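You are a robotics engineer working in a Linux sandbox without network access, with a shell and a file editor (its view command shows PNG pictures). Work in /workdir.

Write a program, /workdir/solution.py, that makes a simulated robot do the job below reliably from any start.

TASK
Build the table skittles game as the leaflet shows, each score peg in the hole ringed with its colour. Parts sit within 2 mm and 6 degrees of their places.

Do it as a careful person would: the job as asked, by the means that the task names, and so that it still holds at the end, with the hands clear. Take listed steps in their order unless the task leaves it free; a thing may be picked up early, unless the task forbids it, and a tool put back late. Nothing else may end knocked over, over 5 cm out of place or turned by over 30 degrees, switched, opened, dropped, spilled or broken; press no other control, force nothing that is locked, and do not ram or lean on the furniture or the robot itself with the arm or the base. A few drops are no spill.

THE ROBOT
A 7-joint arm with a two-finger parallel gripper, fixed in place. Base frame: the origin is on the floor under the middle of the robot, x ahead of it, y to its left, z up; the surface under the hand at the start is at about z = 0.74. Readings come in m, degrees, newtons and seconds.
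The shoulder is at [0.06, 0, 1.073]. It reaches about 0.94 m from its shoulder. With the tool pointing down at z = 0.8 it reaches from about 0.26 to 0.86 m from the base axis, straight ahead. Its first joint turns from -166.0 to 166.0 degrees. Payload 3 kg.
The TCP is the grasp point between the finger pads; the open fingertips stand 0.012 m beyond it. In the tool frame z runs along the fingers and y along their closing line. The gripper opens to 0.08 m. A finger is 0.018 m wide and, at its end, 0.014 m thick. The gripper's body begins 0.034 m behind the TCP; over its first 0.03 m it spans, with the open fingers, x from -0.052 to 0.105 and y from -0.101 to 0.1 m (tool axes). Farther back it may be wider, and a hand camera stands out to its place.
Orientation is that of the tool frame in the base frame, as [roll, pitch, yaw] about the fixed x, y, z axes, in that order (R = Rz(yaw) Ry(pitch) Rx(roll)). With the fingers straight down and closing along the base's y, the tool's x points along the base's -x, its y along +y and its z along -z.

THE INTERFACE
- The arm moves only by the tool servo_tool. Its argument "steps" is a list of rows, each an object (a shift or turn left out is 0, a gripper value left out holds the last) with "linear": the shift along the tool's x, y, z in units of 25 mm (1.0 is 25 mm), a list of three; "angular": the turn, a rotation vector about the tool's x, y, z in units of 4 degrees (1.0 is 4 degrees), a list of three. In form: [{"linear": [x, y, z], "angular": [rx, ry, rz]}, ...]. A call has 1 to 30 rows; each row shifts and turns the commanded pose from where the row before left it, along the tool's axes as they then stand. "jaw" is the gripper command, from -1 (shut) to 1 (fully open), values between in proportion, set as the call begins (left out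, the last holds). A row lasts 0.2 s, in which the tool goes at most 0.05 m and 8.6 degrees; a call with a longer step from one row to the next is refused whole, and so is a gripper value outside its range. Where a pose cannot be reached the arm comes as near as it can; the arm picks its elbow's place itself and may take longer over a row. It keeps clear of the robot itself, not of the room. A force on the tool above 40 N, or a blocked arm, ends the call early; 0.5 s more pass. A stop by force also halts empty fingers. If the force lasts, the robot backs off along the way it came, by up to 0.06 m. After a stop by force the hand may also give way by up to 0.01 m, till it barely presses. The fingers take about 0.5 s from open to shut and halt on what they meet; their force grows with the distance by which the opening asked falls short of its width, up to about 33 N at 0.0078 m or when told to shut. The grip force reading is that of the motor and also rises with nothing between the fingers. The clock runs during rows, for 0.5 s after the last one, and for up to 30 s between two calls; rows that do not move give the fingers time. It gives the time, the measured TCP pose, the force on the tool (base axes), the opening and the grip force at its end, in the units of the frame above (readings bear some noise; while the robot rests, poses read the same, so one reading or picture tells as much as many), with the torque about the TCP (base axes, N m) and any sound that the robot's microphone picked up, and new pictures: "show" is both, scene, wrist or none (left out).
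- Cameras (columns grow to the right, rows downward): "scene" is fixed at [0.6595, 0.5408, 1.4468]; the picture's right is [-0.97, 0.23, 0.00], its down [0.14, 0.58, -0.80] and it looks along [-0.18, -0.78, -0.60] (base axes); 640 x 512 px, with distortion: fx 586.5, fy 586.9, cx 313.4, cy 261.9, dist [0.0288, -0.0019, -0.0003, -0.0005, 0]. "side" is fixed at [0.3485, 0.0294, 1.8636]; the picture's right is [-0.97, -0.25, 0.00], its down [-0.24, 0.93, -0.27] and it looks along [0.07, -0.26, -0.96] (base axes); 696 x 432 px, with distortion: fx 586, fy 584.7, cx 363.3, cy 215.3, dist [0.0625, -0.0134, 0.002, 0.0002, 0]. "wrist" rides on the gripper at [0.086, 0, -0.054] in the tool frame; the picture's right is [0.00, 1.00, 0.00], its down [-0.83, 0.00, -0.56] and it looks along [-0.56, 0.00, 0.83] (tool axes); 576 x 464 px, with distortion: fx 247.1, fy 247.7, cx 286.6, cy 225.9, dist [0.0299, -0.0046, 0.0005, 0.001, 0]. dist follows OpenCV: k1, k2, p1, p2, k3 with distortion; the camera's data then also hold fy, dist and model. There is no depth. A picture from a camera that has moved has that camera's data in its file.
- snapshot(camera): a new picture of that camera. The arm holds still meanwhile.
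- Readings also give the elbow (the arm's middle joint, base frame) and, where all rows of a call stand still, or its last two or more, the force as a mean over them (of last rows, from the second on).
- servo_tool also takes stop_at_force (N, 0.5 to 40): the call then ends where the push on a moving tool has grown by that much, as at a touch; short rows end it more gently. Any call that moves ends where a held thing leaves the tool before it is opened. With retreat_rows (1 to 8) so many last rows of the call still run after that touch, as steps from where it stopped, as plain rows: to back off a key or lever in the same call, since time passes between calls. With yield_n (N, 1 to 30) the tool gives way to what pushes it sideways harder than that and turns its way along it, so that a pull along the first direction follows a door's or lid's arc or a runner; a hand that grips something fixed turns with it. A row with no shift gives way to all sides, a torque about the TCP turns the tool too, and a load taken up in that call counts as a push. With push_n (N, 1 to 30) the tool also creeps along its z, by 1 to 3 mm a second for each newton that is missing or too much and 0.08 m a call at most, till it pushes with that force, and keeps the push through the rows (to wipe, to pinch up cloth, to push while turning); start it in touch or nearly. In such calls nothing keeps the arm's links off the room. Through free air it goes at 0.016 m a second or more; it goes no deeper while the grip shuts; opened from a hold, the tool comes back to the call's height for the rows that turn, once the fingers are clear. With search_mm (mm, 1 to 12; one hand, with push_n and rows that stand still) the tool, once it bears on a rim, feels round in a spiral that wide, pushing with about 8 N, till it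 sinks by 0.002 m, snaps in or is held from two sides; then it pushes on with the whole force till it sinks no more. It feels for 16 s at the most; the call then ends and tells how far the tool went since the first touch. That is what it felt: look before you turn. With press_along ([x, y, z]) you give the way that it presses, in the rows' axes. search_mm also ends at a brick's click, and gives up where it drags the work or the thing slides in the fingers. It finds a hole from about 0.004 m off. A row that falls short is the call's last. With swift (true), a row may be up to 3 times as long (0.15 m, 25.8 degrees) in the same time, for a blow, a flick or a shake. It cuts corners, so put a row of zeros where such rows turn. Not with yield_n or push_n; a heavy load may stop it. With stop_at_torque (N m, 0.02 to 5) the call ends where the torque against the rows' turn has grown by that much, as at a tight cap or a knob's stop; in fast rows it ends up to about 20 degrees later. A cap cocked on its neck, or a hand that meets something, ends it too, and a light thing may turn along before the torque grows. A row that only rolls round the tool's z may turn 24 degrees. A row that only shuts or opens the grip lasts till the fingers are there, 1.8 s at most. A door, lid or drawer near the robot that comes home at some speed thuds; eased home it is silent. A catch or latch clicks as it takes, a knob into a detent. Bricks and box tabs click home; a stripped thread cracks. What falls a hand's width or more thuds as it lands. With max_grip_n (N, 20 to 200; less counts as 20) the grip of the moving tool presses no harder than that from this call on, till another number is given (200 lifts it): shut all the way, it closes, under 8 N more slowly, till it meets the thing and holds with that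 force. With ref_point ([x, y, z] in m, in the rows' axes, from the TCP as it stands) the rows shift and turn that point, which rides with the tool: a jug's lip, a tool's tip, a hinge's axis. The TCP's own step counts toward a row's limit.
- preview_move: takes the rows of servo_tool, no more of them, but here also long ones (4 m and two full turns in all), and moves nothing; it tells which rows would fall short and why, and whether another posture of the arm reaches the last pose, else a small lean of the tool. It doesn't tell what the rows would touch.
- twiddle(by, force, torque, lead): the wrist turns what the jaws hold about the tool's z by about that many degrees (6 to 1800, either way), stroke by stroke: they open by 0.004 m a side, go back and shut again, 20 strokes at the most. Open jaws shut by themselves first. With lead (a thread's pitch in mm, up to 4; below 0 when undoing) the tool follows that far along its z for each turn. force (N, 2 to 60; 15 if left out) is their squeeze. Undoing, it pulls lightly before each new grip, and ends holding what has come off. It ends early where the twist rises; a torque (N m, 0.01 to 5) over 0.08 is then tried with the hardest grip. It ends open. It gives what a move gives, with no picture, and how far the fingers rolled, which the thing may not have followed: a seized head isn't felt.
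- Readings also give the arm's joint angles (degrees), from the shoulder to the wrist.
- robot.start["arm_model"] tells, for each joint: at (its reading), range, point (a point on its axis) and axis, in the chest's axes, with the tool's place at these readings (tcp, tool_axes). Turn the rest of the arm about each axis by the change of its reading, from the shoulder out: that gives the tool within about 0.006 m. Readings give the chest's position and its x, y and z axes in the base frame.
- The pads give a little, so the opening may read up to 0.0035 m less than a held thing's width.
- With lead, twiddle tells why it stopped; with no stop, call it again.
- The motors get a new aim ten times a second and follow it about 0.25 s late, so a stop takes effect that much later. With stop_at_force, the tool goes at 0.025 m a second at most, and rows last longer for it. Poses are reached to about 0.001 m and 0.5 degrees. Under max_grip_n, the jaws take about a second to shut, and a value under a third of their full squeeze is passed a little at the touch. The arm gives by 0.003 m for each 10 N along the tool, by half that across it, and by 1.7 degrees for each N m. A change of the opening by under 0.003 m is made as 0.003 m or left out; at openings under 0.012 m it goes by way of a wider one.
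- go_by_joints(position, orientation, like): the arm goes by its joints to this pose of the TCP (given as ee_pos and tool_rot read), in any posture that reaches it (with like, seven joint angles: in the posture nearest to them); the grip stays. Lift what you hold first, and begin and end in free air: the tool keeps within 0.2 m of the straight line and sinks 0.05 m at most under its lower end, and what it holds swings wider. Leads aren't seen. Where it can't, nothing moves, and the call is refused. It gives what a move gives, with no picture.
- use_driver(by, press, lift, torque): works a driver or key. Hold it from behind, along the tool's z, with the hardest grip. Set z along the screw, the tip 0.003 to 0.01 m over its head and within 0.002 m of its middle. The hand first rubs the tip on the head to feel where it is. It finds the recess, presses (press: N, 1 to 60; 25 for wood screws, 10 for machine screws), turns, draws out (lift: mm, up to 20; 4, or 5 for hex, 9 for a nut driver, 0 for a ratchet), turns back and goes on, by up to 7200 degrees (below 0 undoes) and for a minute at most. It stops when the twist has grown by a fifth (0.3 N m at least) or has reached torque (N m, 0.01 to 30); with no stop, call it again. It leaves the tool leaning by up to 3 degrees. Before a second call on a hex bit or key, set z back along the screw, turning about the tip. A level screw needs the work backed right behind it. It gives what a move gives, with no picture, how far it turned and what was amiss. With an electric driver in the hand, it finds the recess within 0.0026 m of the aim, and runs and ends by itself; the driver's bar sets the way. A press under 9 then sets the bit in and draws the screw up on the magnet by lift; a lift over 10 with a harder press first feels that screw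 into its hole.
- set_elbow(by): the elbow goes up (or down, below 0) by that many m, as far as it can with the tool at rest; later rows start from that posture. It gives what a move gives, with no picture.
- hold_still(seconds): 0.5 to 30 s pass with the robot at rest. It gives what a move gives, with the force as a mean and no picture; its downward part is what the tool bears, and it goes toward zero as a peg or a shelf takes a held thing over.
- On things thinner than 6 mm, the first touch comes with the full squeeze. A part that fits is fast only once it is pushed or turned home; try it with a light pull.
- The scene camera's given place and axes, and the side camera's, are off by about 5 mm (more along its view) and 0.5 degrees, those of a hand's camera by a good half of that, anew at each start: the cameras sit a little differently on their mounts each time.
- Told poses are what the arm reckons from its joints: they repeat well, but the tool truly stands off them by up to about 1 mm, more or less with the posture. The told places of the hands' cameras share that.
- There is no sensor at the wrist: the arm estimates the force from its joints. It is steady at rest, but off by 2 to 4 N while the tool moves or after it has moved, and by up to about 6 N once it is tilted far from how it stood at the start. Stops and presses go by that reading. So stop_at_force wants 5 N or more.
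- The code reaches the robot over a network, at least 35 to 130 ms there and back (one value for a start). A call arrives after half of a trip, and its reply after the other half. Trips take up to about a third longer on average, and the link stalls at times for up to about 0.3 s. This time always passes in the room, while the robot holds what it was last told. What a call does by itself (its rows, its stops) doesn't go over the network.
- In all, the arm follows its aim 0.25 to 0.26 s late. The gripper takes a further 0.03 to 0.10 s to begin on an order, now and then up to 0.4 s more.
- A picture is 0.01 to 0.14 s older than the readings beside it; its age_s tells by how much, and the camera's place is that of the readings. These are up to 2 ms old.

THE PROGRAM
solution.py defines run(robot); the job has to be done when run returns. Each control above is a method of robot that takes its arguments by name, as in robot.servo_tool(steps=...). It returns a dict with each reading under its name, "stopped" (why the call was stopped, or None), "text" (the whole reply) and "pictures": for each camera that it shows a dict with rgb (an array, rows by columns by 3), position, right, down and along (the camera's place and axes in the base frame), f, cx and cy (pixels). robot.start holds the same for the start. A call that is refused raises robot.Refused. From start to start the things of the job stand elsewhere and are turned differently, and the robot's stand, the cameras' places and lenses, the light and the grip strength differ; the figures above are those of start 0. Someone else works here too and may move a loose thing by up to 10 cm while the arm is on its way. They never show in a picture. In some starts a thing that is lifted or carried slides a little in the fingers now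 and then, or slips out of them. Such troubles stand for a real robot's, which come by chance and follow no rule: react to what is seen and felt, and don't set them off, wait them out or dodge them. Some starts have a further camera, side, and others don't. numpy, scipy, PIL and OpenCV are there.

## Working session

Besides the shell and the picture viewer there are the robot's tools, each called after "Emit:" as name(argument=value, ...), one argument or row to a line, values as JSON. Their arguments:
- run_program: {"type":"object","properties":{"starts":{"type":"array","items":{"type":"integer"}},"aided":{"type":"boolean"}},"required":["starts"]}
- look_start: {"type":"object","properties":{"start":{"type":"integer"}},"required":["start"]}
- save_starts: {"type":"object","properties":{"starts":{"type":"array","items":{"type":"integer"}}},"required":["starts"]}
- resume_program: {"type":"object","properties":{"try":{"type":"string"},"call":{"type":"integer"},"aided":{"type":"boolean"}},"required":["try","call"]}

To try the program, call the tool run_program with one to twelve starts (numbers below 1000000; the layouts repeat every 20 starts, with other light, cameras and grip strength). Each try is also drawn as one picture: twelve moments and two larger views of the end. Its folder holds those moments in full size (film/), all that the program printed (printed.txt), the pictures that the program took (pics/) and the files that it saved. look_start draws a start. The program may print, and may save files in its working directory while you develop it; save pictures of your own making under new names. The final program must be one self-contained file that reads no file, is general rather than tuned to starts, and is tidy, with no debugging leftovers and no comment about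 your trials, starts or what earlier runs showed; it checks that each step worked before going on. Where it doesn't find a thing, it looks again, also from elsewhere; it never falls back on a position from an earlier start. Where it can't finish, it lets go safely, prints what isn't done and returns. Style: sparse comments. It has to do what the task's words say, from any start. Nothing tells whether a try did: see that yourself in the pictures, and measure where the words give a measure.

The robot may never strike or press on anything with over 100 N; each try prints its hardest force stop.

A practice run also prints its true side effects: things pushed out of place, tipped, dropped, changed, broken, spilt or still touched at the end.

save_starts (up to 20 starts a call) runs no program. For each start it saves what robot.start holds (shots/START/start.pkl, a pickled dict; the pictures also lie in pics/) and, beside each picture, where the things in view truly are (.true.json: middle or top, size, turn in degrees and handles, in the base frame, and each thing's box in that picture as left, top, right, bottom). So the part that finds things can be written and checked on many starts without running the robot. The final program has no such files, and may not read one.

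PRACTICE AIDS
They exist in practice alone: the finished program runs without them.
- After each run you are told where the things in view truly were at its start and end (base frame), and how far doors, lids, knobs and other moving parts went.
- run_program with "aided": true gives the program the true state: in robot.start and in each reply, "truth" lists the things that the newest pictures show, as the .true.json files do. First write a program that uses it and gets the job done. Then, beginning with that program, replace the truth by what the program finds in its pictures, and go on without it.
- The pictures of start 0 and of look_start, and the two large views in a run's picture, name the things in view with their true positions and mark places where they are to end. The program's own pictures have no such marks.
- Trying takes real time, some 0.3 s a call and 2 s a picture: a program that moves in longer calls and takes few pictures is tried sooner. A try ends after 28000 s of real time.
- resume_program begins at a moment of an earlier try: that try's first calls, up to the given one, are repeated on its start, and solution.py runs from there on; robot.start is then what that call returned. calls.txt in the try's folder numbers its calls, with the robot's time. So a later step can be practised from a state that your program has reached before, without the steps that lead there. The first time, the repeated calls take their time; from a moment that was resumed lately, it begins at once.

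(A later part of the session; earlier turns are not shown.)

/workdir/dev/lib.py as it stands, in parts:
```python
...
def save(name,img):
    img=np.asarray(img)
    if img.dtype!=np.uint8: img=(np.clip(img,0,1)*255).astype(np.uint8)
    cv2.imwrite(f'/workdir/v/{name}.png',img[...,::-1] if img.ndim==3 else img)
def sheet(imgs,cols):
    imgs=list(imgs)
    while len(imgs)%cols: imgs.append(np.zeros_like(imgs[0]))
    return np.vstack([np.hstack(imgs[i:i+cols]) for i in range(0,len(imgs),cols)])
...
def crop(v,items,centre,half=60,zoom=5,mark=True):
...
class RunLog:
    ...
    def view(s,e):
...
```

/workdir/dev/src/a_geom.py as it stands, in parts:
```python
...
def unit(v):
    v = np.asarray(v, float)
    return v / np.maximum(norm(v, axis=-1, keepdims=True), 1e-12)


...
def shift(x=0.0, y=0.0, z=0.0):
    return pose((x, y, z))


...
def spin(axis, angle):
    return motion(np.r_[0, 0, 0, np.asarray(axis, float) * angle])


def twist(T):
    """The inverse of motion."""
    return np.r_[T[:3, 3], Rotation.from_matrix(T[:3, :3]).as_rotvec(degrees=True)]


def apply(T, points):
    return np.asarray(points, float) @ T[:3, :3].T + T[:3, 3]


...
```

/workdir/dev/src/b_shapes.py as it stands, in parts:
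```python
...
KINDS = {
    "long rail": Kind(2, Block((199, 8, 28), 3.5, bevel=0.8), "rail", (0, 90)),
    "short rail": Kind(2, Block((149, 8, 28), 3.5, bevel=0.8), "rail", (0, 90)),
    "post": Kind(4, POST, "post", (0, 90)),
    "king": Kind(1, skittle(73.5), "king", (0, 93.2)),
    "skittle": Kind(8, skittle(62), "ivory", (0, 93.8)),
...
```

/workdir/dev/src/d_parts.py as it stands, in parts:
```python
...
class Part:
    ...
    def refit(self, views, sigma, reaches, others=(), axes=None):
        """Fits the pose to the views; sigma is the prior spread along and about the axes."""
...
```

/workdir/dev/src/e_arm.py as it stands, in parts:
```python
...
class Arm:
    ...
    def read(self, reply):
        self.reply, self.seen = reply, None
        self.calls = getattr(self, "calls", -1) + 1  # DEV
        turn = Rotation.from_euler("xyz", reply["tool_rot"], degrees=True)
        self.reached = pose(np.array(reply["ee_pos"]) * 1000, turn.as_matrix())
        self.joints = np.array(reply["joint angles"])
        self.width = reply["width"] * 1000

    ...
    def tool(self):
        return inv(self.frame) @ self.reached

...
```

```bash
cd /workdir; cat > dev/t_slide.py <<'EOF'
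exec(open('/workdir/dev/lib.py').read())
def fit_held(v,name,start,sigma,reaches):
    p=Part(name,v.tool@start);q=p.refit([v],sigma,reaches,axes=v.tool);return q,inv(v.tool)@p.pose,p.met
def across(v,name,A,B):
    S=KINDS[name].shape
    pts=S.middle*[[0],[2]] if S.round else S.hulls[0]
    a,b=apply(v.tool@A,pts),apply(v.tool@B,pts);r=unit(a-v.eye);d=b-a
    return norm(d-r*(d*r).sum(1)[:,None],axis=1).max()
for run in sys.argv[1:]:
    R=RunLog(run);print(run);out=[]
    for e in R.log:
        if e['held'] is None or 'fit_held' not in e['who']: continue
        v=R.view(e);name=e['parts'][e['held']][0];hold=e['hold']
        firm=fit_held(v,name,hold,(0.6,0.3,0.5,0,0.7,0),(3,2,1.5))
        starts=[(0,0),(6,0),(0,10),(0,-10),(0,22),(0,-22)][:1 if firm[0]>0.6 else 6]
        slid=max((fit_held(v,name,shift(z=d)@spin(Y,t)@hold,(5,0.3,6,0,8,0),(14,9,5,3,2,1.5)) for d,t in starts),key=lambda f:f[0])
        f,s=twist(firm[1]@inv(hold))[[0,2,4]],twist(slid[1]@inv(hold))[[0,2,4]]
        a=across(v,name,hold,slid[1])
        if slid[0]>firm[0]+0.08 or abs(f).max()>0.8 or firm[0]<0.35 or a>1.5: print('  ',e['call'],name,'firm',f.round(1),'%.2f m%.2f'%(firm[0],firm[2]),'wide',s.round(1),'%.2f m%.2f'%(slid[0],slid[2]),'acr %.1f'%a)
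        out.append((name,*f,firm[0]))
    for n in KINDS:
        m=np.array([o[1:] for o in out if o[0]==n])
        if len(m): print('     ',n,len(m),np.median(m,0))
EOF
python3 dev/t_slide.py 016_start25 016_start26 > /tmp/a.txt & python3 dev/t_slide.py 016_start22 016_start23 016_start24 016_start28 > /tmp/b.txt; wait; cat /tmp/a.txt /tmp/b.txt
```

```text
016_start25
   133 post firm [-0.1 -0.1  0.2] 0.32 m0.75 wide [-0.5  0.2  0.6] 0.37 m0.87 acr 0.2
   134 post firm [-0.2  0.   0.3] 0.30 m0.82 wide [-0.7  0.4  0.8] 0.31 m0.87 acr 0.3
   200 short rail firm [-0.   0.  -0.1] 0.54 m0.76 wide [1.  0.8 1.1] 0.68 m0.93 acr 2.6
   201 short rail firm [0.  0.  0.1] 0.57 m0.79 wide [1.1 0.6 1. ] 0.67 m0.90 acr 2.3
   233 king firm [-0.1 -0.  -0.4] 0.85 m0.90 wide [ 2.6 -1.3 -2.4] 0.94 m0.98 acr 0.9
   286 skittle firm [-0.2 -0.3  0. ] 0.30 m0.68 wide [ 1.2 -1.1 -0.6] 0.31 m0.72 acr 0.4
   318 skittle firm [-0.  -0.2  0. ] 0.29 m0.90 wide [ 2.3 -1.7 -1.8] 0.30 m0.91 acr 0.5
   332 skittle firm [-0.1 -0.2 -0. ] 0.28 m0.62 wide [ 2.5 -1.7 -1.6] 0.31 m0.68 acr 0.4
   346 skittle firm [-0.1 -0.2 -0. ] 0.15 m0.62 wide [ 2.6 -1.6  5.9] 0.23 m0.62 acr 5.3
   360 skittle firm [-0.1 -0.1  0. ] 0.25 m0.46 wide [-1.1  0.4  8.9] 0.34 m0.63 acr 5.4
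   361 skittle firm [-0.  -0.1 -0. ] 0.10 m0.33 wide [-1.3  0.6  9.1] 0.16 m0.49 acr 5.6
      long rail 4 [-0.   -0.08  0.14  0.4 ]
      short rail 4 [ 0.24 -0.12  0.13  0.66]
      post 8 [-0.29  0.11 -0.12  0.49]
      king 2 [-0.11  0.05 -0.39  0.9 ]
      skittle 16 [-0.09 -0.22  0.03  0.45]
      blue peg 2 [0.34 0.2  0.41 0.84]
      red peg 2 [-0.09 -0.1   0.03  0.81]
016_start26
   70 post firm [-0.4 -0.1  0. ] 0.35 m0.84 wide [-0.9  0.2  0.4] 0.35 m0.84 acr 0.4
   154 long rail firm [-0.  -0.1  0.2] 0.38 m0.73 wide [ 0.  -1.1 -0.5] 0.41 m0.79 acr 1.9
   184 short rail firm [ 0.1  0.1 -0.1] 0.56 m0.76 wide [ 1.1  0.2 -0.8] 0.64 m0.89 acr 1.5
   185 short rail firm [ 0.1  0.  -0. ] 0.60 m0.83 wide [-0.2  1.3  1.1] 0.57 m0.78 acr 2.6
   210 short rail firm [-0.5  0.1 -1.1] 0.55 m0.69 wide [ 4.2 -0.5 -4.5] 0.62 m0.77 acr 2.8
   213 short rail firm [0.2 0.1 0.5] 0.70 m0.90 wide [-0.2 -0.4  2.2] 0.68 m0.90 acr 3.1
   336 short rail firm [-0.2 -0.4  0.1] 0.59 m0.86 wide [-1.6 -0.1 -7. ] 0.72 m0.94 acr 15.1
   352 short rail firm [-0.2 -0.3  0.6] 0.43 m0.60 wide [-1.1  2.9  5.1] 0.60 m0.76 acr 9.1
   388 skittle firm [ 0.1  0.1 -0.1] 0.33 m0.75 wide [ 1.1 -0.5 -1. ] 0.33 m0.74 acr 0.3
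   395 skittle firm [ 0.  -0.1  0.1] 0.27 m0.34 wide [-0.8 -0.1 -2.5] 0.43 m0.52 acr 2.5
   406 skittle firm [ 0.1  0.1 -0. ] 0.42 m0.49 wide [-1.4  1.3  3.7] 0.67 m0.79 acr 2.5
   467 skittle firm [-0.   0.2 -0.1] 0.28 m0.38 wide [-0.9  0.3 -3.6] 0.78 m1.00 acr 3.1
   478 skittle firm [-0.7  0.2 -1.5] 0.73 m0.92 wide [-1.1  0.6 -1.8] 0.79 m0.99 acr 1.8
   479 skittle firm [-0.1  0.  -0.1] 0.32 m0.51 wide [-0.1 -0.  -2.6] 0.47 m0.78 acr 1.9
   486 skittle firm [ 0.   0.1 -0.1] 0.13 m0.16 wide [-1.4  0.7 -4.8] 0.90 m1.00 acr 4.1
   523 skittle firm [-0.1 -0.2  0.1] 0.50 m0.65 wide [ 2.7 -1.8 -1.6] 0.63 m0.83 acr 0.8
   542 skittle firm [-0.3 -0.1 -0.2] 0.32 m0.42 wide [-0.4  0.4 -3.9] 0.68 m0.87 acr 2.8
   553 skittle firm [0.9 0.3 1.2] 0.75 m0.90 wide [0.6 0.4 1.7] 0.76 m0.92 acr 1.8
   598 skittle firm [-0.3 -0.4 -0.1] 0.48 m0.58 wide [ 2.9 -2.2 -2. ] 0.56 m0.69 acr 0.7
   610 skittle firm [ 0.1  0.3 -0.1] 0.38 m0.44 wide [-1.   1.3  3.7] 0.57 m0.66 acr 2.5
   615 skittle firm [0.1 0.  0.1] 0.35 m0.59 wide [-3.3  1.9 12.1] 0.46 m0.70 acr 6.0
   622 skittle firm [-0.3 -0.2 -0.2] 0.37 m0.46 wide [-0.3 -0.4 -3.4] 0.66 m0.82 acr 2.9
   633 skittle firm [0.7 0.5 0.5] 0.51 m0.57 wide [-0.5  1.4  4.1] 0.84 m0.94 acr 3.2
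   636 skittle firm [-0.1  0.  -0.1] 0.68 m0.76 wide [-2.5  1.6  1.8] 0.84 m0.94 acr 0.2
   663 skittle firm [0.5 0.3 0.5] 0.41 m0.49 wide [ 0.   3.4 -1.3] 0.72 m0.84 acr 3.1
   664 skittle firm [0.4 0.2 0.4] 0.30 m0.52 wide [ 2.2  2.2 -2.6] 0.50 m0.81 acr 3.2
   671 skittle firm [ 0.   0.1 -0.1] 0.33 m0.41 wide [-1.4  0.8 -3.7] 0.67 m0.80 acr 3.4
   675 skittle firm [ 0.1  0.2 -0.2] 0.40 m0.67 wide [-0.6  0.9  6.8] 0.34 m0.51 acr 5.1
   682 skittle firm [-0.8 -0.7 -0.7] 0.84 m0.95 wide [-0.6 -0.9 -0.8] 0.85 m0.96 acr 1.7
   683 skittle firm [-0.1 -0.1 -0.1] 0.29 m0.35 wide [ 2.1 -2.4 -2.5] 0.61 m0.74 acr 1.8
      long rail 4 [-0.   -0.06  0.13  0.38]
      short rail 9 [0.12 0.03 0.01 0.59]
      post 9 [-0.1   0.11 -0.02  0.66]
      king 2 [-0.41 -0.1  -0.64  0.83]
      skittle 53 [-0.04  0.04 -0.09  0.51]
016_start22
   111 post firm [-0.  -0.   0.3] 0.42 m0.70 wide [-0.9  0.6  1.3] 0.50 m0.84 acr 0.5
   194 short rail firm [-0.  -0.1 -0.3] 0.39 m0.57 wide [ 0.6 -1.6 -9.6] 0.70 m0.99 acr 13.5
   261 skittle firm [-0.2 -0.  -0.2] 0.23 m0.65 wide [-0.4 -0.   7.5] 0.26 m0.65 acr 4.9
   380 red peg firm [ 0.1 -0.1  0.2] 0.51 m0.62 wide [-0.1  0.3 -5.9] 0.65 m0.71 acr 4.3
   406 top firm [-0.4 -0.4  0. ] 0.51 m0.83 wide [ 1.9 -2.7 -1.7] 0.59 m0.97 acr 1.4
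   412 top firm [-0.6 -0.4  0. ] 0.53 m0.79 wide [ 1.5 -2.5 -1.2] 0.65 m0.95 acr 1.5
   419 top firm [-0.5 -0.4 -0. ] 0.55 m0.76 wide [ 1.7 -2.6 -1.5] 0.67 m0.87 acr 1.4
   456 top firm [-0.1 -0.  -0. ] 0.14 m0.42 wide [  5.1   0.5 -16.8] 0.16 m0.46 acr 6.8
      long rail 4 [-0.   -0.09  0.16  0.41]
      short rail 7 [0.15 0.03 0.07 0.68]
      post 8 [-0.23  0.    0.19  0.56]
      king 2 [-0.04  0.01 -0.24  0.95]
      skittle 16 [-0.08 -0.16  0.05  0.65]
      blue peg 2 [ 0.05  0.13 -0.08  0.88]
      red peg 4 [ 0.05 -0.05  0.19  0.67]
      top 9 [-0.44 -0.34  0.03  0.52]
016_start23
   162 long rail firm [-0.   0.1 -0.2] 0.33 m0.77 wide [0.  0.5 0.3] 0.34 m0.79 acr 0.9
   163 long rail firm [-0.   0.1 -0.1] 0.34 m0.81 wide [-0.   0.2 -0. ] 0.33 m0.80 acr 0.2
   178 long rail firm [ 0.1  0.  -0. ] 0.19 m0.66 wide [ 0.4 -1.  -1. ] 0.21 m0.73 acr 2.8
   179 long rail firm [0.1 0.  0.1] 0.17 m0.59 wide [ 3.5 -5.9 -7.7] 0.20 m0.55 acr 21.0
   194 short rail firm [ 0.2  0.1 -0.1] 0.64 m0.91 wide [-1.   1.7  1.2] 0.57 m0.77 acr 2.7
   257 skittle firm [ 0.  -0.2  0.2] 0.30 m0.85 wide [ 3.  -1.8 -1.4] 0.31 m0.87 acr 0.2
   278 skittle firm [-0.1 -0.2  0.1] 0.20 m0.83 wide [-3.   1.1 11.4] 0.25 m0.68 acr 6.1
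   294 skittle firm [-0.2 -0.4  0. ] 0.33 m0.69 wide [ 1.  -1.1 -0.8] 0.33 m0.69 acr 0.5
   309 skittle firm [-0.1 -0.2 -0.1] 0.33 m0.56 wide [ 1.7 -1.1 -1.4] 0.34 m0.57 acr 0.5
   337 skittle firm [-0.4 -0.5 -0. ] 0.32 m0.55 wide [ 3.5 -2.7 -2. ] 0.43 m0.73 acr 0.7
   342 skittle firm [-0.1  0.1 -0.2] 0.49 m0.73 wide [-3.3  2.1  1.9] 0.57 m0.86 acr 0.1
   343 skittle firm [-0.   0.1 -0.2] 0.41 m0.49 wide [-1.   1.4  6. ] 0.47 m0.58 acr 4.0
   350 skittle firm [-0.9 -0.5 -1. ] 0.44 m0.66 wide [-4.4  1.5  1. ] 0.66 m0.98 acr 1.9
   351 skittle firm [-0.3 -0.3  0.1] 0.18 m0.22 wide [-1.7  4.4  0.4] 0.47 m0.59 acr 3.0
   359 skittle firm [-0.4 -0.4 -0. ] 0.26 m0.48 wide [-1.1 -0.5 -2.3] 0.51 m0.93 acr 2.7
   364 skittle firm [ 0.   0.1 -0. ] 0.45 m0.54 wide [  1.7  -2.6 -18.9] 0.48 m0.58 acr 15.3
   396 skittle firm [0.2 0.3 0.1] 0.49 m0.79 wide [ 0.8  1.  -1.2] 0.58 m0.93 acr 1.3
   397 skittle firm [0.1 0.1 0.1] 0.36 m0.64 wide [ 0.9  0.9 -1.6] 0.46 m0.79 acr 1.3
   404 skittle firm [-0.4 -0.4 -0.2] 0.33 m0.60 wide [ 0.9 -1.3 -4.2] 0.45 m0.80 acr 3.3
   405 skittle firm [-0.2 -0.3 -0.1] 0.29 m0.51 wide [ 1.5 -1.7 -4.8] 0.39 m0.73 acr 3.5
   412 skittle firm [-0.4 -0.5 -0.1] 0.28 m0.46 wide [ 0.2 -0.8 -5.8] 0.58 m0.85 acr 4.8
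   416 skittle firm [ 0.  -0.  -0.1] 0.21 m0.70 wide [ 2.5 -1.1 -1.9] 0.21 m0.72 acr 0.3
   475 skittle firm [-0.1 -0.2 -0. ] 0.20 m0.44 wide [-0.9  0.2  2.2] 0.24 m0.52 acr 1.0
   516 red peg firm [ 0.  0. -0.] 0.68 m0.79 wide [ 0.5  4.4 -4.2] 0.85 m0.91 acr 3.6
      long rail 4 [ 0.07  0.04 -0.04  0.26]
      short rail 4 [ 0.04 -0.08 -0.09  0.66]
      post 8 [-0.29 -0.14  0.03  0.49]
      king 2 [-0.35  0.02 -0.7   0.8 ]
      skittle 32 [-0.15 -0.26 -0.04  0.4 ]
      blue peg 2 [-0.15 -0.02 -0.16  0.81]
      red peg 4 [0.08 0.01 0.13 0.84]
      top 2 [-0.07  0.01 -0.01  0.54]
016_start24
   91 post firm [-0.1 -0.   0.3] 0.46 m0.82 wide [ 2.3  1.1 -6. ] 0.44 m0.79 acr 3.7
   299 skittle firm [0.2 0.  0.1] 0.33 m0.75 wide [ 3.4 -1.6 -2.2] 0.31 m0.73 acr 0.5
   441 blue peg firm [-0.   0.1 -0.2] 0.65 m0.79 wide [ 2.8 -1.  -4. ] 0.85 m0.96 acr 1.5
   450 blue peg firm [-0.  -0.  -0.1] 0.67 m0.81 wide [ 2.  -0.8 -2.8] 0.82 m0.93 acr 1.2
   457 blue peg firm [-0.2 -0.3 -0. ] 0.72 m0.77 wide [ 3.  -1.6 -3.3] 0.84 m0.87 acr 1.4
   525 blue peg firm [0.1 0.  0. ] 0.32 m0.75 wide [-3.2  2.9  5.4] 0.42 m0.96 acr 1.4
   564 blue peg firm [0.2 0.2 0.1] 0.39 m0.48 wide [ 0.9  1.8 -6.6] 0.87 m0.89 acr 3.5
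   567 blue peg firm [0.1 0.  0.2] 0.79 m0.83 wide [ 3.3 -2.2 -1.1] 0.87 m0.91 acr 0.2
   589 blue peg firm [-0.2 -0.2 -0.2] 0.76 m0.78 wide [ 0.1 -4.3  3.5] 0.91 m0.92 acr 3.6
      long rail 4 [-0.   -0.05  0.    0.55]
      short rail 5 [ 0.13 -0.16  0.14  0.69]
      post 10 [-0.26  0.12  0.02  0.51]
      king 4 [-0.06  0.05 -0.32  0.87]
      skittle 16 [-0.   -0.09  0.    0.55]
      blue peg 24 [-0.04  0.01 -0.04  0.75]
      red peg 2 [-0.04 -0.06  0.1   0.83]
      top 2 [ 0.09 -0.04  0.05  0.68]
016_start28
   125 post firm [0.1 0.3 0.1] 0.29 m0.66 wide [-0.5  0.8  0.7] 0.33 m0.74 acr 0.6
   126 post firm [0.  0.3 0.2] 0.29 m0.69 wide [-0.6  0.8  0.9] 0.31 m0.76 acr 0.7
   158 long rail firm [ 0.  -0.  -0.1] 0.62 m0.97 wide [ 0.  -0.7 -0.7] 0.57 m0.90 acr 1.8
   174 long rail firm [-0.   0.1  0.1] 0.57 m1.00 wide [0.  0.7 0.5] 0.58 m1.00 acr 1.5
   189 short rail firm [ 0.2 -0.1  0.2] 0.52 m0.76 wide [ 1.2 -0.3  0.2] 0.62 m0.91 acr 1.2
   304 skittle firm [ 0.1 -0.1  0.2] 0.47 m0.59 wide [ 3.8 -2.  -2. ] 0.58 m0.74 acr 0.5
   335 skittle firm [ 0.1 -0.1  0.3] 0.34 m0.75 wide [ 2.9 -1.6 -1.5] 0.37 m0.84 acr 0.2
   403 skittle firm [ 0.1  0.1 -0. ] 0.33 m0.82 wide [ 1.7 -0.6 -1.6] 0.33 m0.81 acr 0.6
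   464 skittle firm [0.2 0.3 0.1] 0.23 m0.76 wide [-0.6  0.5  1.8] 0.25 m0.83 acr 0.5
   479 skittle firm [-0.  -0.1 -0. ] 0.19 m0.45 wide [-0.4 -0.5 -9.9] 0.28 m0.63 acr 8.3
   508 red peg firm [-0.  -0.   0.1] 0.60 m0.75 wide [-1.7  7.  -5.4] 0.71 m0.82 acr 4.9
   512 red peg firm [-0. -0.  0.] 0.57 m0.72 wide [-2.   7.2 -5.1] 0.65 m0.74 acr 4.9
   526 top firm [ 0.4 -0.1  0.3] 0.43 m0.90 wide [ 3.4 -2.1 -7. ] 0.51 m0.93 acr 2.9
      long rail 4 [0.   0.01 0.02 0.59]
      short rail 5 [ 0.17 -0.02 -0.01  0.6 ]
      post 8 [-0.27  0.12 -0.07  0.66]
      king 2 [-0.13 -0.05 -0.36  0.8 ]
      skittle 20 [ 0.02 -0.1   0.05  0.56]
      blue peg 2 [0.12 0.03 0.2  0.81]
      red peg 4 [-0.01 -0.01  0.05  0.71]
      top 2 [ 0.19 -0.06  0.12  0.4 ]
```

```bash
cd /workdir; cat > dev/t_pic.py <<'EOF'
exec(open('/workdir/dev/lib.py').read())
# args: run:call,call,...   held part drawn at its hold
ims=[]
for a in sys.argv[1:]:
    r,calls=a.split(':');R=RunLog(r)
    for c in map(int,calls.split(',')):
        e=R.bycall[c];v=R.view(e);T=v.tool@e['hold'];S=KINDS[e['parts'][e['held']][0]].shape
        big=e['parts'][e['held']][0].endswith('rail')
        im=crop(v,[(S,T)],apply(T,S.middle),*( (180,1) if big else (60,3)));cv2.putText(im,r[-2:]+':'+str(c),(3,15),0,.5,(255,255,0));ims.append(im)
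save('a',sheet(ims,4))
EOF
python3 dev/t_pic.py 016_start26:336,352,388,395,406,467,486 016_start22:194 016_start25:346,360 016_start23:337,350; python3 dev/show.py 016_start26 | cut -c1-330 | sed -n 1,60p
```

```text
== 016_start26
 cal [ 1.98 0.46 -0.39 0.01 0.01 -0.03 -1.06 -1.94 -2.34 -0.17 -0.2 0.35] 0.8291866028708134
 cal [ 0.01 -0 0.03 -0.02 -0 0.01 -0.17 0.21 0.05 0.05 0.06 0.01] 0.8319339334622672
 found [('short rail', ([-433., 51., 4]), 90, 0.85), ('blue peg', ([331., 61., 38]), 0, 0.42), ('top', ([ 425., -134., 18]), 49, 0.5)] {}
1 165s post [-169 -63 33] p0 L0 pre[-0.4 -0.3] end9.1 [stopped in row 3: it sank and bears again, or is held from t] SEARCH[-0.2 0.9 -0.5]
2 218s post [-298 46 33] p0 L0 pre[-0.3 -0.1] end9.3 [stopped in row 3: it sank and bears again, or is held from t] SEARCH[0.1 0.9 0 ]
3 275s post [-307 97 33] p0 L0 SLID(-2.3 1.0 0.8 q0.50/0.68) pre[0.1 0.1] end-0.9
6 367s short rail [-270 -66 26] p0 L0 pre[ 0.7 -0.4] end1.9 SEARCH[ 0.2 -1.6 -0.6]
 inspect short rail [-433 51 4] t90.0 q0.72 moved 0.7
7 450s short rail [-433 51 4] p45 L44 RESYNC[1 0.7 5 0.1 0.3 0.3] SLID(1.0 1.4 -2.5 q0.35/0.56) down0.9
 inspect short rail [-257 102 84] t90.0 q0.67 moved 3.5
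7 516s short rail [-257 102 84] p55 L35 down-0.0
 TRAVEL stopped in row 4: the held thing left the tool; the commanded pose is now the measured one [112.63 544.34 2.01 -0.02 -0.02 179.81] [ 89.3 44 4.3 85.1 -3.9 51 -130.1] [ 43.69 25.04 0 118.14 0.02 36.73 -1.14]
Trouble: stopped in row 4: the held thing left the tool; the commanded pose is now the measured one.
7 548s short rail [-439 -110 14] p0 L0 [stopped in row 4: the held thing left the tool; the commande]
 found [('short rail', ([-466., -110., 4]), 90, 0.8)] {}
 inspect short rail [-466 -110 4] t90.0 q0.67 moved 0.9
7 678s short rail [-466 -110 4] p35 L35 down0.3
 inspect short rail [-218 86 84] t90.0 q0.72 moved 0.6
7 742s short rail [-218 86 84] p45 L45 aim(2.9 q0.64) down-2.4
8 807s king [162 109 46] p0 L0 pre[-0.1 -0.6] end-0.0 ki(2.3 q0.60 m0.65)
Trouble: the skittle would not go in.
9 845s skittle [ 213 -139 40] p0 L0 SLID(2.9 -2.1 -2.0 q0.59/0.77) pre[-0.5 0.1] end5.3 SEARCH[-0.3 0.3 4.4] RESYNC[-0.1 1.7 4.2 0 0 0.1] SLID(1.8 -1.4 -5.4 q0.26/0.49) pre[ 0.1 -0 ] end3.6 SEARCH[-1.6 0 3.2] RESYNC[-1.4 1.6 4 -0.3 -0.1 -1.2] SLID(0.3 0.3 2.2 q0.41/0.67) pre[0.6 0.9] end3.2 SEARCH[-0.6 2.9 3.2] RESYNC[ 4.3 -1 5.
Trouble: the skittle would not go in.
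10 1038s skittle [355 -72 40] p0 L0 SLID(3.6 -2.5 -2.1 q0.60/0.79) pre[ 0.6 -0 ] end5.6 SEARCH[-1.3 1.3 5.3] RESYNC[-0.6 0 3.8 -0 0.2 -0.1] SLID(0.3 -0.5 -4.1 q0.35/0.75) pre[0 0.4] end5.9 SEARCH[-1.4 0.9 6 ] RESYNC[-0.8 -0.7 4.4 0.2 -0.3 -1.2] h(-0.5 0.1 -1.1 q0.72/0.77) pre[-0.5 0.4] end5.9 SEARCH[-1.2 2.2 5.5] RESYNC[-4.8 0 3
 doubt skittle [199.81 -66.06 44.34] [0.81] aim(3.5 q0.82)
 inspect skittle [201 -65 40] t0.0 q0.77 moved 4.6
 shifted skittle [ 279.67 -110.06 43.31] [ 278.73 -112.71 40 ] 4.337980006701574 0.79499567676335
Trouble: the skittle would not go in.
10 1220s skittle [201 -65 40] p0 L0 aim(3.5 q0.82) SLID(3.2 -2.1 -1.7 q0.43/0.66) pre[0.2 0.5] end2.5 SEARCH[-0.6 0.7 2.4] RESYNC[-0.7 -1.5 4.8 0.5 -0.2 -1.2] pre[-0.4 -0.5] end5.3 SEARCH[-1 1.7 5.1] RESYNC[-0.8 0.4 3.7 0.2 0.3 -1 ] SLID(0.7 -0.5 -4.3 q0.40/0.69) pre[0.3 0.6] end3.2 SEARCH[-0.3 -1.1 3 ] RESYNC[-0.7 -0.8 4.6 0.2 
 shifted skittle [200.11 -65.38 42.89] [199.42 -66.12 40 ] 3.06437537313801 0.8071575622445187
10 1380s skittle [199 -66 40] p0 L0 SLID(4.0 -2.6 -2.8 q0.46/0.79) pre[-0 -0.8] end0.5
Trouble: the skittle would not go in.
11 1426s skittle [ 279 -113 40] p0 L0 SLID(3.6 -2.7 -2.3 q0.37/0.55) pre[0.2 0.3] end5.4 SEARCH[-0.6 2.1 2.5] RESYNC[ 0.6 1.1 3.6 -0.2 0.4 -0.8] SLID(-1.0 1.1 3.8 q0.38/0.65) pre[-0.4 -0.7] end4.4 SEARCH[-1 2.2 3.9] RESYNC[-0.3 1 4.4 -0 -0 -0.7] SLID(1.2 -1.3 -4.4 q0.40/0.67) pre[0 1] end5.5 SEARCH[-0.4 2.7 3.1] SLID(2.6 -0.4 1.
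11 1602s skittle [220 -80 44] p0 L0 aim(1.6 q0.86) pre[-0.2 -0.1] end7.3 SEARCH[-0 2 3.7] RESYNC[-1.3 -0.9 3.7 -0.1 -0.6 0.4] SLID(1.3 -0.7 -5.4 q0.31/0.67) pre[-0.2 0.4] end5.7 SEARCH[-1.2 2 3.7] RESYNC[-0.3 0.1 4.2 0.1 -0 -0 ] pre[-0.1 -0.7] end1.8 SEARCH[-0.2 -1.4 1.4]
Not in place: skittle, skittle, skittle, skittle, skittle, blue peg, red peg, top
time 1714.9
```

View /workdir/v/a.png

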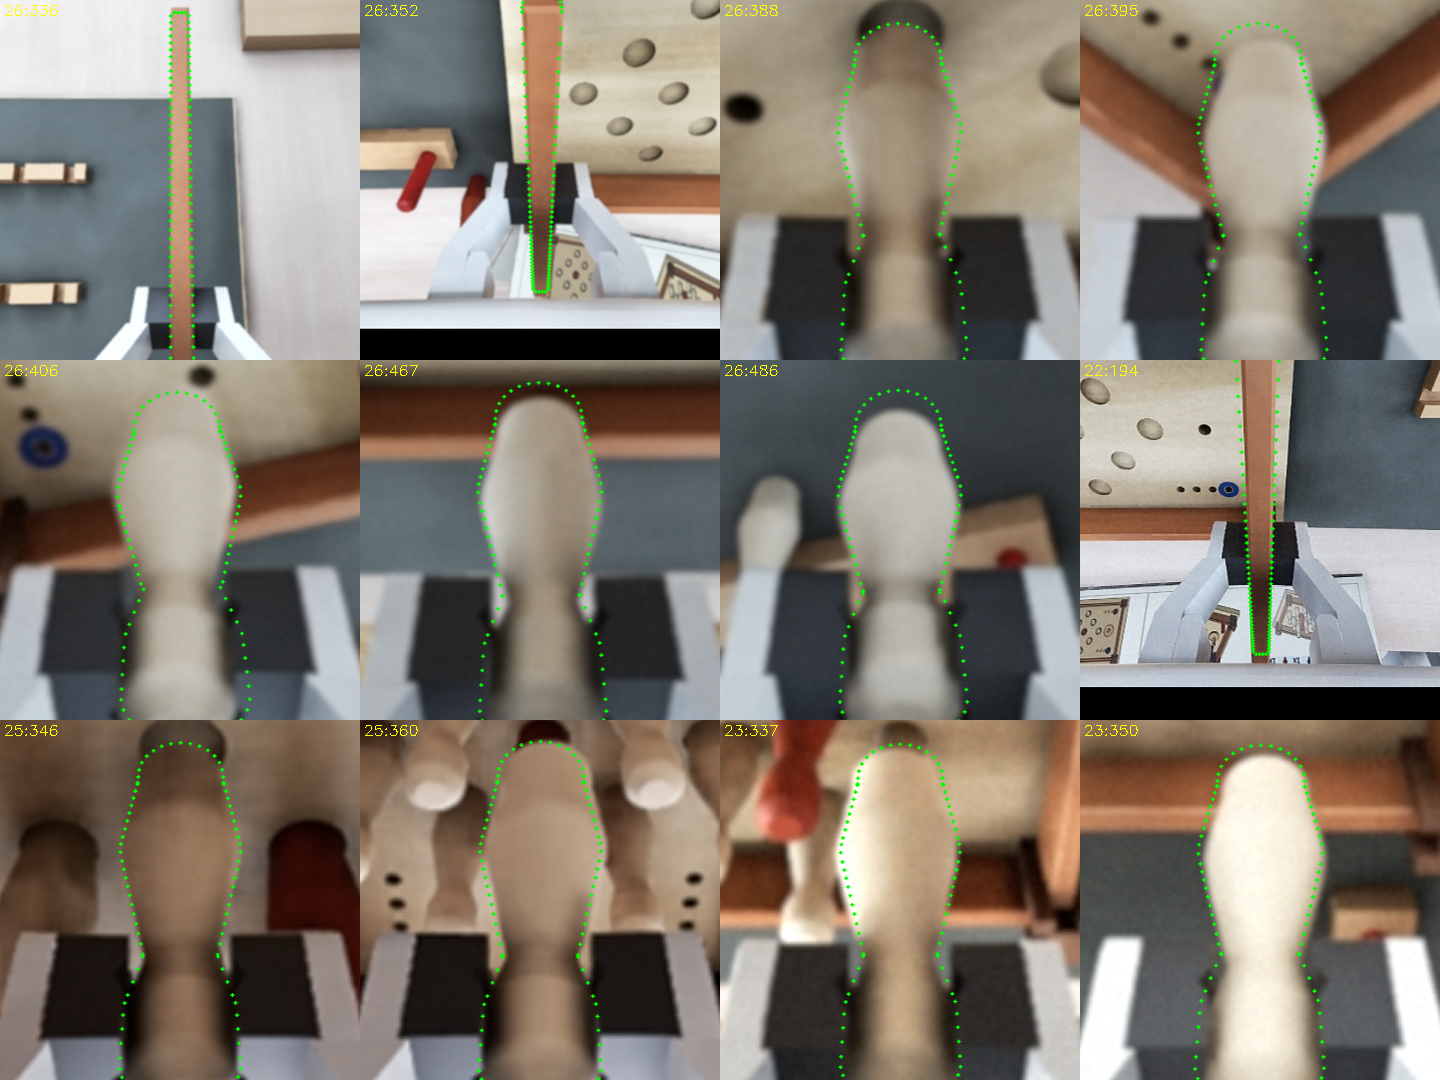

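```bash
cd /workdir; python3 dev/show.py 016_start22 016_start24 016_start25| cut -c1-300; grep -n "^[67] " runs/016_start22/printed.txt runs/016_start26/printed.txt | cut -c1-420
```

```text
== 016_start22
 cal [ 0.32 0.71 -0.4 -0.08 0.03 0.22 0.01 -1.18 -0.13 -0.23 -0.03 -0.21] 0.9952015355086372
 cal [-0.02 0.01 0.07 0.05 0.02 -0.21 0.54 -0.07 -0.1 -0.03 -0.15 0.16] 0.9792194327094629
 shifted short rail [-269.88 -65.85 23 ] [-270.63 -66.26 26.02] 3.138095166845927 0.7664373255738057
 audit 2 218s post [-398 -12 33] p0 L0 pre[-0.6 -0.4] end9.3 SEARCH[ 1.2 -4 -0.2] b(0.4 -0.8 0.1|0.23 131) po(1.7 q0.09 m0.17) RESYNC[ 0.8 -2.1 5.1 0.4 0.1 0.6] b(0.3 -2.9 0.6|1.00 1156)
6 387s short rail [-271 -66 26] p0 L0 pre[-1.7 -0.3] end37.8 [stopped in row 3: it sank and bears again, or is held from t] SEARCH[-0.9 -1.1 18 ] SLID(0.4 -1.2 -9.4 q0.43/0.67) pre[-0.5 0.7] end1.1
16 727s skittle [ 176 -162 40] p0 L0 pre[-0.5 0.3] end0.1 b(0.0 0.0 0.0|0.00 0)
18 786s red peg [190 60 38] p0 L0 SLID(-2.8 6.9 -3.8 q0.53/0.74) pre[-0.5 0.3] end0.2
Trouble: the top would not go in.
19 822s top [ 283 -113 35] p0 L0 pre[-0 0.9] end7.1 SEARCH[ 0.6 0.6 -2.2] RESYNC[ 1.5 0.8 3.7 -0.4 0.3 0.4] pre[0 0.8] end-1.9 pre[0.5 0.5] end-1.7 down-1.0
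 inspect top [382 -81 27] t49.0 q0.69 moved 1.3
19 966s top [382 -81 27] p0 L48 h(0.2 0.1 0.0 q0.14/0.15) pre[0.1 0.5] end-0.4
The game is built.
time 1016.0
== 016_start24
 cal [ 0.38 2.27 -0.26 -0.02 0.02 -0 0.96 -0.31 2.81 -0.37 -0.23 0 ] 0.9709443099273608
 cal [-0.02 -0.02 0.16 -0.02 -0.01 -0.01 -0.01 0.49 -0.01 0.12 0 0.01] 0.9342059411839757
 found [('post', ([-156., 175., 11]), 90, 0.69), ('skittle', ([ 172., -182., 40]), 0, 0.45), ('skittle', ([ 439., -140., 31]), 0, 0.36)] {}
 inspect post [-156 175 11] t90.0 q0.75 moved 0.6 sure 0.47
3 294s post [-156 175 11] p90 L0 down-0.5
 inspect post [-318 86 20] t90.0 q0.77 moved 0.9 sure 0.52
3 348s post [-318 86 20] p45 L44 down0.3
3 402s post [-300 102 33] p0 L0 pre[0.2 0 ] end9.0 [stopped in row 3: it sank and bears again, or is held from t] SEARCH[ 0.3 -0.2 -0.1]
7 550s short rail [-408 81 14] p0 L0 down-0.3
8 607s king [175 26 46] p0 L0 pre[-1.5 -0.6] end2.6 SEARCH[-2.8 -0.4 2.4] RESYNC[ 0.2 -1 5 -0.1 0.3 -0.2] pre[ 0 -0.2] end-0.3
13 784s skittle [389 -51 40] p0 L0 pre[0 1.5] end3.4 SEARCH[ 2 0.1 -0.3]
14 853s skittle [ 172 -182 40] p0 L0 RESYNC[ 0.5 0.5 4.8 0 0.4 -0.4] pre[0.3 0 ] end0.3
 inspect skittle [ 440 -139 31] t0.0 q0.36 moved 1.3
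16 932s skittle [ 440 -139 31] p0 L0 b(0.5 0.3 0.1|0.57 7) pre[ 0.4 -0 ] end0.2 b(0.0 0.0 0.0|0.00 1)
Trouble: the blue peg would not go in.
17 963s blue peg [330 60 38] p0 L0 SLID(-5.0 2.9 4.2 q0.57/0.82) pre[-0.3 0.4] end-2.3 SLID(0.1 0.6 -2.5 q0.60/0.79) pre[-0.7 1.3] end-3.0 pre[-0.8 1.4] end-3.1 down-2.5
 doubt blue peg [ 240.34 -110.34 32 ] [0.00] aim(0.1 q0.00)
 lost blue peg [ 240.34 -110.34 32 ] 0.005815836878654028
 found [('blue peg', ([215., -93., 15]), 90, 0.94)] {}
 inspect blue peg [215 -93 15] t90.0 q0.92 moved 0.3
17 1117s blue peg [215 -93 15] p90 L0 aim(0.1 q0.00) down-0.2
 inspect blue peg [ 240 -111 15] t90.0 q0.92 moved 0.2
17 1174s blue peg [ 240 -111 15] p45 L45 pre[ 0.8 -1.2] end-0.1
Trouble: the blue peg would not go in.
17 1220s blue peg [-67 -1 42] p0 L0 aim(2.0 q0.40) SLID(-4.2 2.3 1.4 q0.65/0.81) pre[ 0.1 -0.1] end-2.2 pre[-0.6 0 ] end-2.2 pre[-1 0] end7.4 SEARCH[-0.6 1 -5.6] RESYNC[ 4.7 -1.7 2.8 -0.5 -0.1 -1 ] SLID(-3.5 4.3 -4.4 q0.29/0.92) down-3.9
Trouble: there is no room to leave the blue peg as it is held.
17 1336s blue peg [ 240 -110 30] p0 L0 aim(2.9 q0.74) down-4.8
 doubt blue peg [ 238.92 -108.51 29.57] [0.67] aim(1.0 q0.11)
 inspect blue peg [ 241 -112 34] t0.0 q0.80 moved 6.2
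17 1413s blue peg [ 241 -112 34] p0 L0 aim(1.0 q0.11) pre[-0.6 0.4] end-1.0
The game is built.
time 1512.8
== 016_start25
 cal [-2.55 1.42 -0.11 -0.03 0.04 0.17 0.94 -0.27 -1.49 -0.23 0.25 -0.07] 0.9348346909439387
 cal [ 0.01 0.01 0.04 -0.01 0 -0.19 0.19 0.04 -0.04 0.01 -0.05 0.18] 0.9424409398861954
 found [('skittle', ([410., 63., 31]), 0, 0.45), ('top', ([273., 96., 27]), 49, 0.45)] {}
Trouble: the way to the post was blocked.
1 173s post [-280 109 33] p0 L0
3 326s post [-440 27 24] p12 L12 pre[0.2 0.3] end0.0
 inspect skittle [410 63 31] t0.0 q0.39 moved 0.7
13 662s skittle [359 -10 40] p0 L0 aim(0.2 q0.28) pre[-0.3 0.1] end0.3
15 720s skittle [ 241 -112 40] p0 L0 h(-0.1 -0.2 -0.0 q0.15/0.21) pre[-0.8 -0.1] end0.1
16 747s skittle [ 142 -182 40] p0 L0 h(-0.1 -0.1 0.1 q0.23/0.32) h(-0.1 -0.1 -0.0 q0.10/0.16) pre[-0.5 -0.1] end0.2 b(0.0 0.0 0.0|0.00 0)
 inspect top [273 96 27] t49.0 q0.47 moved 0.4
 TRAVEL stopped in row 6: the held thing left the tool; the commanded pose is now the measured one [207.65 -72.89 94.38 -5.28 -23.92 -59.97] [ 29.3 33.2 18.7 96.6 -18.2 69 -136.6] [ 71.87 24.57 0 110.41 -25.95 59.75 -46.93]
Trouble: stopped in row 6: the held thing left the tool; the commanded pose is now the measured one.
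19 867s top [273 96 27] p25 L24 [stopped in row 6: the held thing left the tool; the commande]
 found [('top', ([213., 151., 14]), 113, 0.44)] {}
 inspect top [213 151 14] t113.0 q0.49 moved 0.4
Trouble: no top can be taken.
 inspect top [213 151 14] t113.0 q0.49 moved 0.1
Trouble: no top can be taken.
 inspect top [213 151 14] t113.0 q0.49 moved 0.4
Trouble: no top can be taken.
 inspect top [213 151 14] t113.0 q0.49 moved 0.4
Trouble: no top can be taken.
 inspect top [213 151 14] t113.0 q0.49 moved 0.3
Trouble: no top can be taken.
 inspect top [213 151 14] t113.0 q0.49 moved 0.2
Trouble: no top can be taken.
 inspect top [213 151 14] t113.0 q0.49 moved 0.1
Trouble: no top can be taken.
Not in place: top
time 1300.0
runs/016_start22/printed.txt:17:6 387s short rail [-271.  -66.   26.] p0 L0 aim(1.2 q0.49) w7.7 h(0.5 0.3 0.0 q0.68/0.68) b(0.1 0.0 -0.0|0.97 251) h(0.6 0.2 0.1 q0.69/0.68) b(-0.1 -0.1 0.0|0.99 205)  pre[-1.7 -0.3] end37.8 F3 [stopped in row 3: it sank and bears again, or is held from t] SEARCH[-0.9 -1.1 18. ] SLID(0.4 -1.2 -9.4 q0.43/0.67) h(-0.1 0.1 0.2 q0.72/0.65) b(0.3 0.3 -0.0|1.00 244) h(0.1 -0.0 -0.2 q0.73/0.7
runs/016_start22/printed.txt:18:7 445s short rail [-341.   54.   23.] p0 L0 aim(0.4 q0.72) w7.7 h(0.1 0.0 0.1 q0.45/0.45) b(-0.1 0.0 -0.1|1.00 225) h(0.2 -0.0 0.0 q0.55/0.55) b(0.4 -0.1 -0.0|0.99 202)  pre[-0.5  0.1] end0.4 F3 b(-0.2 0.1 0.0|1.00 210) sh(0.4 q0.77 m0.98)
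runs/016_start26/printed.txt:15:6 367s short rail [-270.  -66.   26.] p0 L0 aim(0.3 q0.63) w7.4 h(0.1 0.2 -0.3 q0.50/0.62) b(-0.4 -0.1 -0.1|0.80 257) h(0.2 0.2 -0.2 q0.59/0.66) b(0.7 0.5 0.1|0.81 221)  pre[ 0.7 -0.4] end1.9 F2 SEARCH[ 0.2 -1.6 -0.6] b(0.0 -0.7 0.1|0.84 222) sh(0.5 q0.86 m0.92)
runs/016_start26/printed.txt:17:7 450s short rail [-433.   51.    4.] p45 L44 RESYNC[1.  0.7 5.  0.1 0.3 0.3] aim(0.6 q0.73) w26.9 SLID(1.0 1.4 -2.5 q0.35/0.56) h(0.1 0.3 0.2 q0.63/0.45)  down0.9 F2
runs/016_start26/printed.txt:19:7 516s short rail [-257.  102.   84.] p55 L35 aim(0.4 q0.53) w7.4 h(-0.1 0.1 -0.2 q0.65/0.68)  down-0.0 F1
runs/016_start26/printed.txt:22:7 548s short rail [-439. -110.   14.] p0 L0 aim(0.5 q0.48) w7.4 [stopped in row 4: the held thing left the tool; the commande]
runs/016_start26/printed.txt:28:7 678s short rail [-466. -110.    4.] p35 L35 aim(0.5 q0.75) w26.9 h(0.1 0.3 -0.0 q0.45/0.52)  down0.3 F3
runs/016_start26/printed.txt:30:7 742s short rail [-218.   86.   84.] p45 L45 aim(2.9 q0.64) w7.4 h(-0.1 -0.5 0.2 q0.62/0.63) down-2.4 F4
runs/016_start26/printed.txt:31:7 774s short rail [-281.   70.   21.] p0 L0 aim(0.3 q0.60) w7.4 h(0.5 -0.2 0.6 q0.64/0.59) b(-0.3 0.0 0.0|0.84 212) h(-0.1 -0.3 0.6 q0.51/0.58) b(0.2 -0.1 -0.0|0.87 182) pre[0.4 0.2] end-1.3 F3 b(0.2 -0.1 0.1|0.82 191) sh(0.8 q0.91 m0.95)
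```

```bash
cd /workdir; grep -h "peg" runs/016_start2[2348]/printed.txt | grep -v "found\|audit\|inspect"| cut -c1-330; python3 dev/t_pic.py 016_start22:380 016_start28:508,512 016_start23:516 016_start24:441,450,564,589
```

```text
17 756s blue peg [330.  60.  39.] p0 L0 aim(0.3 q0.79) w10.9 h(-0.1 0.2 -0.3 q0.85/0.86) b(0.5 -0.3 0.0|1.00 107) h(0.1 0.2 -0.2 q0.88/0.88) b(-0.1 0.0 -0.0|0.99 84)  pre[-0.3 -0. ] end-0.4 F5 b(-0.1 0.0 -0.0|1.00 84) bl(0.8 q0.74 m0.86)
18 786s red peg [190.  60.  38.] p0 L0 aim(0.4 q0.84) w10.9 h(-0.0 -0.1 0.3 q0.82/0.81) b(0.2 -0.3 0.0|1.00 103) SLID(-2.8 6.9 -3.8 q0.53/0.74) h(-0.0 -0.1 0.2 q0.80/0.83) b(-0.2 0.2 0.0|1.00 105) h(-0.0 -0.1 0.2 q0.60/0.71) b(-0.0 0.2 -0.1|1.00 21)  pre[-0.5  0.3] end0.2 F4 b(0.2 0.1 0.0|1.00 54) re(1.1 q0.43 m0.60)
   shifted blue peg [330.37  60.67  37.6 ] [333.7   64.03  36.81] 4.800174224072953 0.46667196043175513
   gone blue peg [333.7   64.03  36.81] 0.07069453389864147
17 1148s blue peg [329.  60.  39.] p0 L0 aim(0.2 q0.56) w10.6 h(-0.2 -0.0 -0.3 q0.64/0.78) b(-0.1 -0.5 0.2|0.66 112) h(0.1 0.2 -0.1 q0.80/0.74) b(-0.2 -0.3 -0.1|0.65 99)  pre[ 0.3 -0.2] end0.3 F0 b(0.3 0.6 0.1|0.73 99) bl(0.9 q0.61 m0.73)
18 1177s red peg [190.  60.  38.] p0 L0 aim(0.5 q0.77) w10.6 SLID(-3.8 2.8 2.0 q0.62/0.81) SLID(-0.1 5.9 -5.2 q0.67/0.86) h(0.0 -0.0 0.1 q0.89/0.89) b(-0.1 0.1 -0.1|0.60 113) h(0.0 -0.0 0.1 q0.77/0.79) b(0.2 -0.3 -0.0|0.64 91)  pre[-0.2 -0.1] end2.3 F2 SEARCH[-2.2 -0.1 -0.5] b(-0.2 0.5 -0.0|0.58 109) re(1.5 q0.38 m0.50)
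Trouble: the blue peg would not go in.
17 963s blue peg [330.  60.  38.] p0 L0 aim(0.4 q0.74) w10.9 SLID(-5.0 2.9 4.2 q0.57/0.82) h(-0.1 0.1 -0.2 q0.81/0.81) b(0.2 -0.2 -0.1|0.99 111) h(0.0 -0.0 0.1 q0.69/0.68) b(-0.2 -0.0 -0.0|0.97 106) pre[-0.3  0.4] end-2.3 F6 SLID(0.1 0.6 -2.5 q0.60/0.79) h(0.0 0.0 -0.1 q0.79/0.81) b(-0.0 -0.1 0.2|0.99 117) h(0.1 -0.1 0.4 q0.75/0
   doubt blue peg [ 240.34 -110.34   32.  ] [np.float64(0.0009337068160597572)] aim(0.1 q0.00)
   lost blue peg [ 240.34 -110.34   32.  ] 0.005815836878654028
17 1117s blue peg [215. -93.  15.] p90 L0 aim(0.1 q0.00) aim(0.3 q0.97) w10.9 h(0.3 -0.1 -0.1 q0.92/0.94)  down-0.2 F2
17 1174s blue peg [ 240. -111.   15.] p45 L45 aim(0.3 q0.95) w10.5 h(-0.2 0.1 -0.2 q0.75/0.84) b(0.3 -0.5 -0.2|0.85 72) h(-0.0 0.0 -0.0 q0.32/0.38) b(-0.1 0.3 0.0|1.00 50)  pre[ 0.8 -1.2] end-0.1 F-1 b(0.0 -0.5 0.1|0.98 45) bl(1.6 q0.25 m0.57)
Trouble: the blue peg would not go in.
17 1220s blue peg [-67.  -1.  42.] p0 L0 aim(2.0 q0.40) w10.9 SLID(-4.2 2.3 1.4 q0.65/0.81) h(-0.1 0.0 0.0 q0.83/0.77) b(-0.2 0.2 0.0|0.98 119) h(0.1 -0.1 0.2 q0.71/0.73) b(-0.2 -0.1 -0.1|0.98 107)  pre[ 0.1 -0.1] end-2.2 F3 h(-0.2 0.1 -0.4 q0.84/0.77) b(0.2 -0.1 0.0|1.00 116) h(-0.1 0.0 -0.2 q0.68/0.73) b(-0.2 0.0 0.0|0.99 107)
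Trouble: there is no room to leave the blue peg as it is held.
17 1336s blue peg [ 240. -110.   30.] p0 L0 aim(2.9 q0.74) w10.9 h(-0.3 -0.2 -0.3 q0.79/0.90) down-4.8 F3
   doubt blue peg [ 238.92 -108.51   29.57] [np.float64(0.6723622782446311)] aim(1.0 q0.11)
17 1413s blue peg [ 241. -112.   34.] p0 L0 aim(1.0 q0.11) aim(0.2 q0.88) w10.9 h(-0.2 0.0 -0.2 q0.75/0.83) b(0.2 -0.1 -0.0|0.83 122) h(-0.3 -0.1 -0.2 q0.70/0.73) b(0.1 -0.2 -0.1|0.93 68) pre[-0.6  0.4] end-1.0 F6 b(0.1 0.3 0.1|0.95 87) bl(0.6 q0.33 m0.54)
18 1444s red peg [190.  60.  39.] p0 L0 aim(0.3 q0.73) w10.9 h(-0.0 0.0 0.0 q0.73/0.81) b(-0.6 0.1 -0.0|0.82 103) h(-0.0 -0.0 0.1 q0.65/0.76) b(0.1 -0.5 0.0|1.00 23)  pre[-0.6 -0.5] end0.1 F1 b(0.0 0.2 -0.2|0.84 55) re(0.9 q0.59 m0.71)
17 1091s blue peg [330.  60.  38.] p0 L0 aim(0.3 q0.77) w10.7 h(0.0 0.2 -0.0 q0.82/0.87) b(0.6 0.1 -0.0|0.99 107) h(0.2 0.0 0.2 q0.77/0.80) b(-0.5 -0.0 -0.0|0.97 86)  pre[-0.2  1.3] end-0.4 F-0 b(0.0 0.4 0.0|0.96 85) bl(0.9 q0.63 m0.79)
18 1122s red peg [190.  60.  39.] p0 L0 aim(0.5 q0.77) w10.7 h(-0.0 0.2 -0.2 q0.71/0.78) b(-0.2 0.2 0.1|0.95 106) SLID(-2.6 7.5 -5.3 q0.55/0.74) h(-0.0 0.2 -0.2 q0.76/0.78) b(0.1 -0.1 -0.0|0.97 104) SLID(-0.9 1.1 -5.7 q0.55/0.71) b(0.0 -0.1 0.0|1.00 22)  pre[-0.5  0.7] end0.1 F-1 b(0.2 -0.3 -0.2|1.00 52) re(1.8 q0.49 m0.61)
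```

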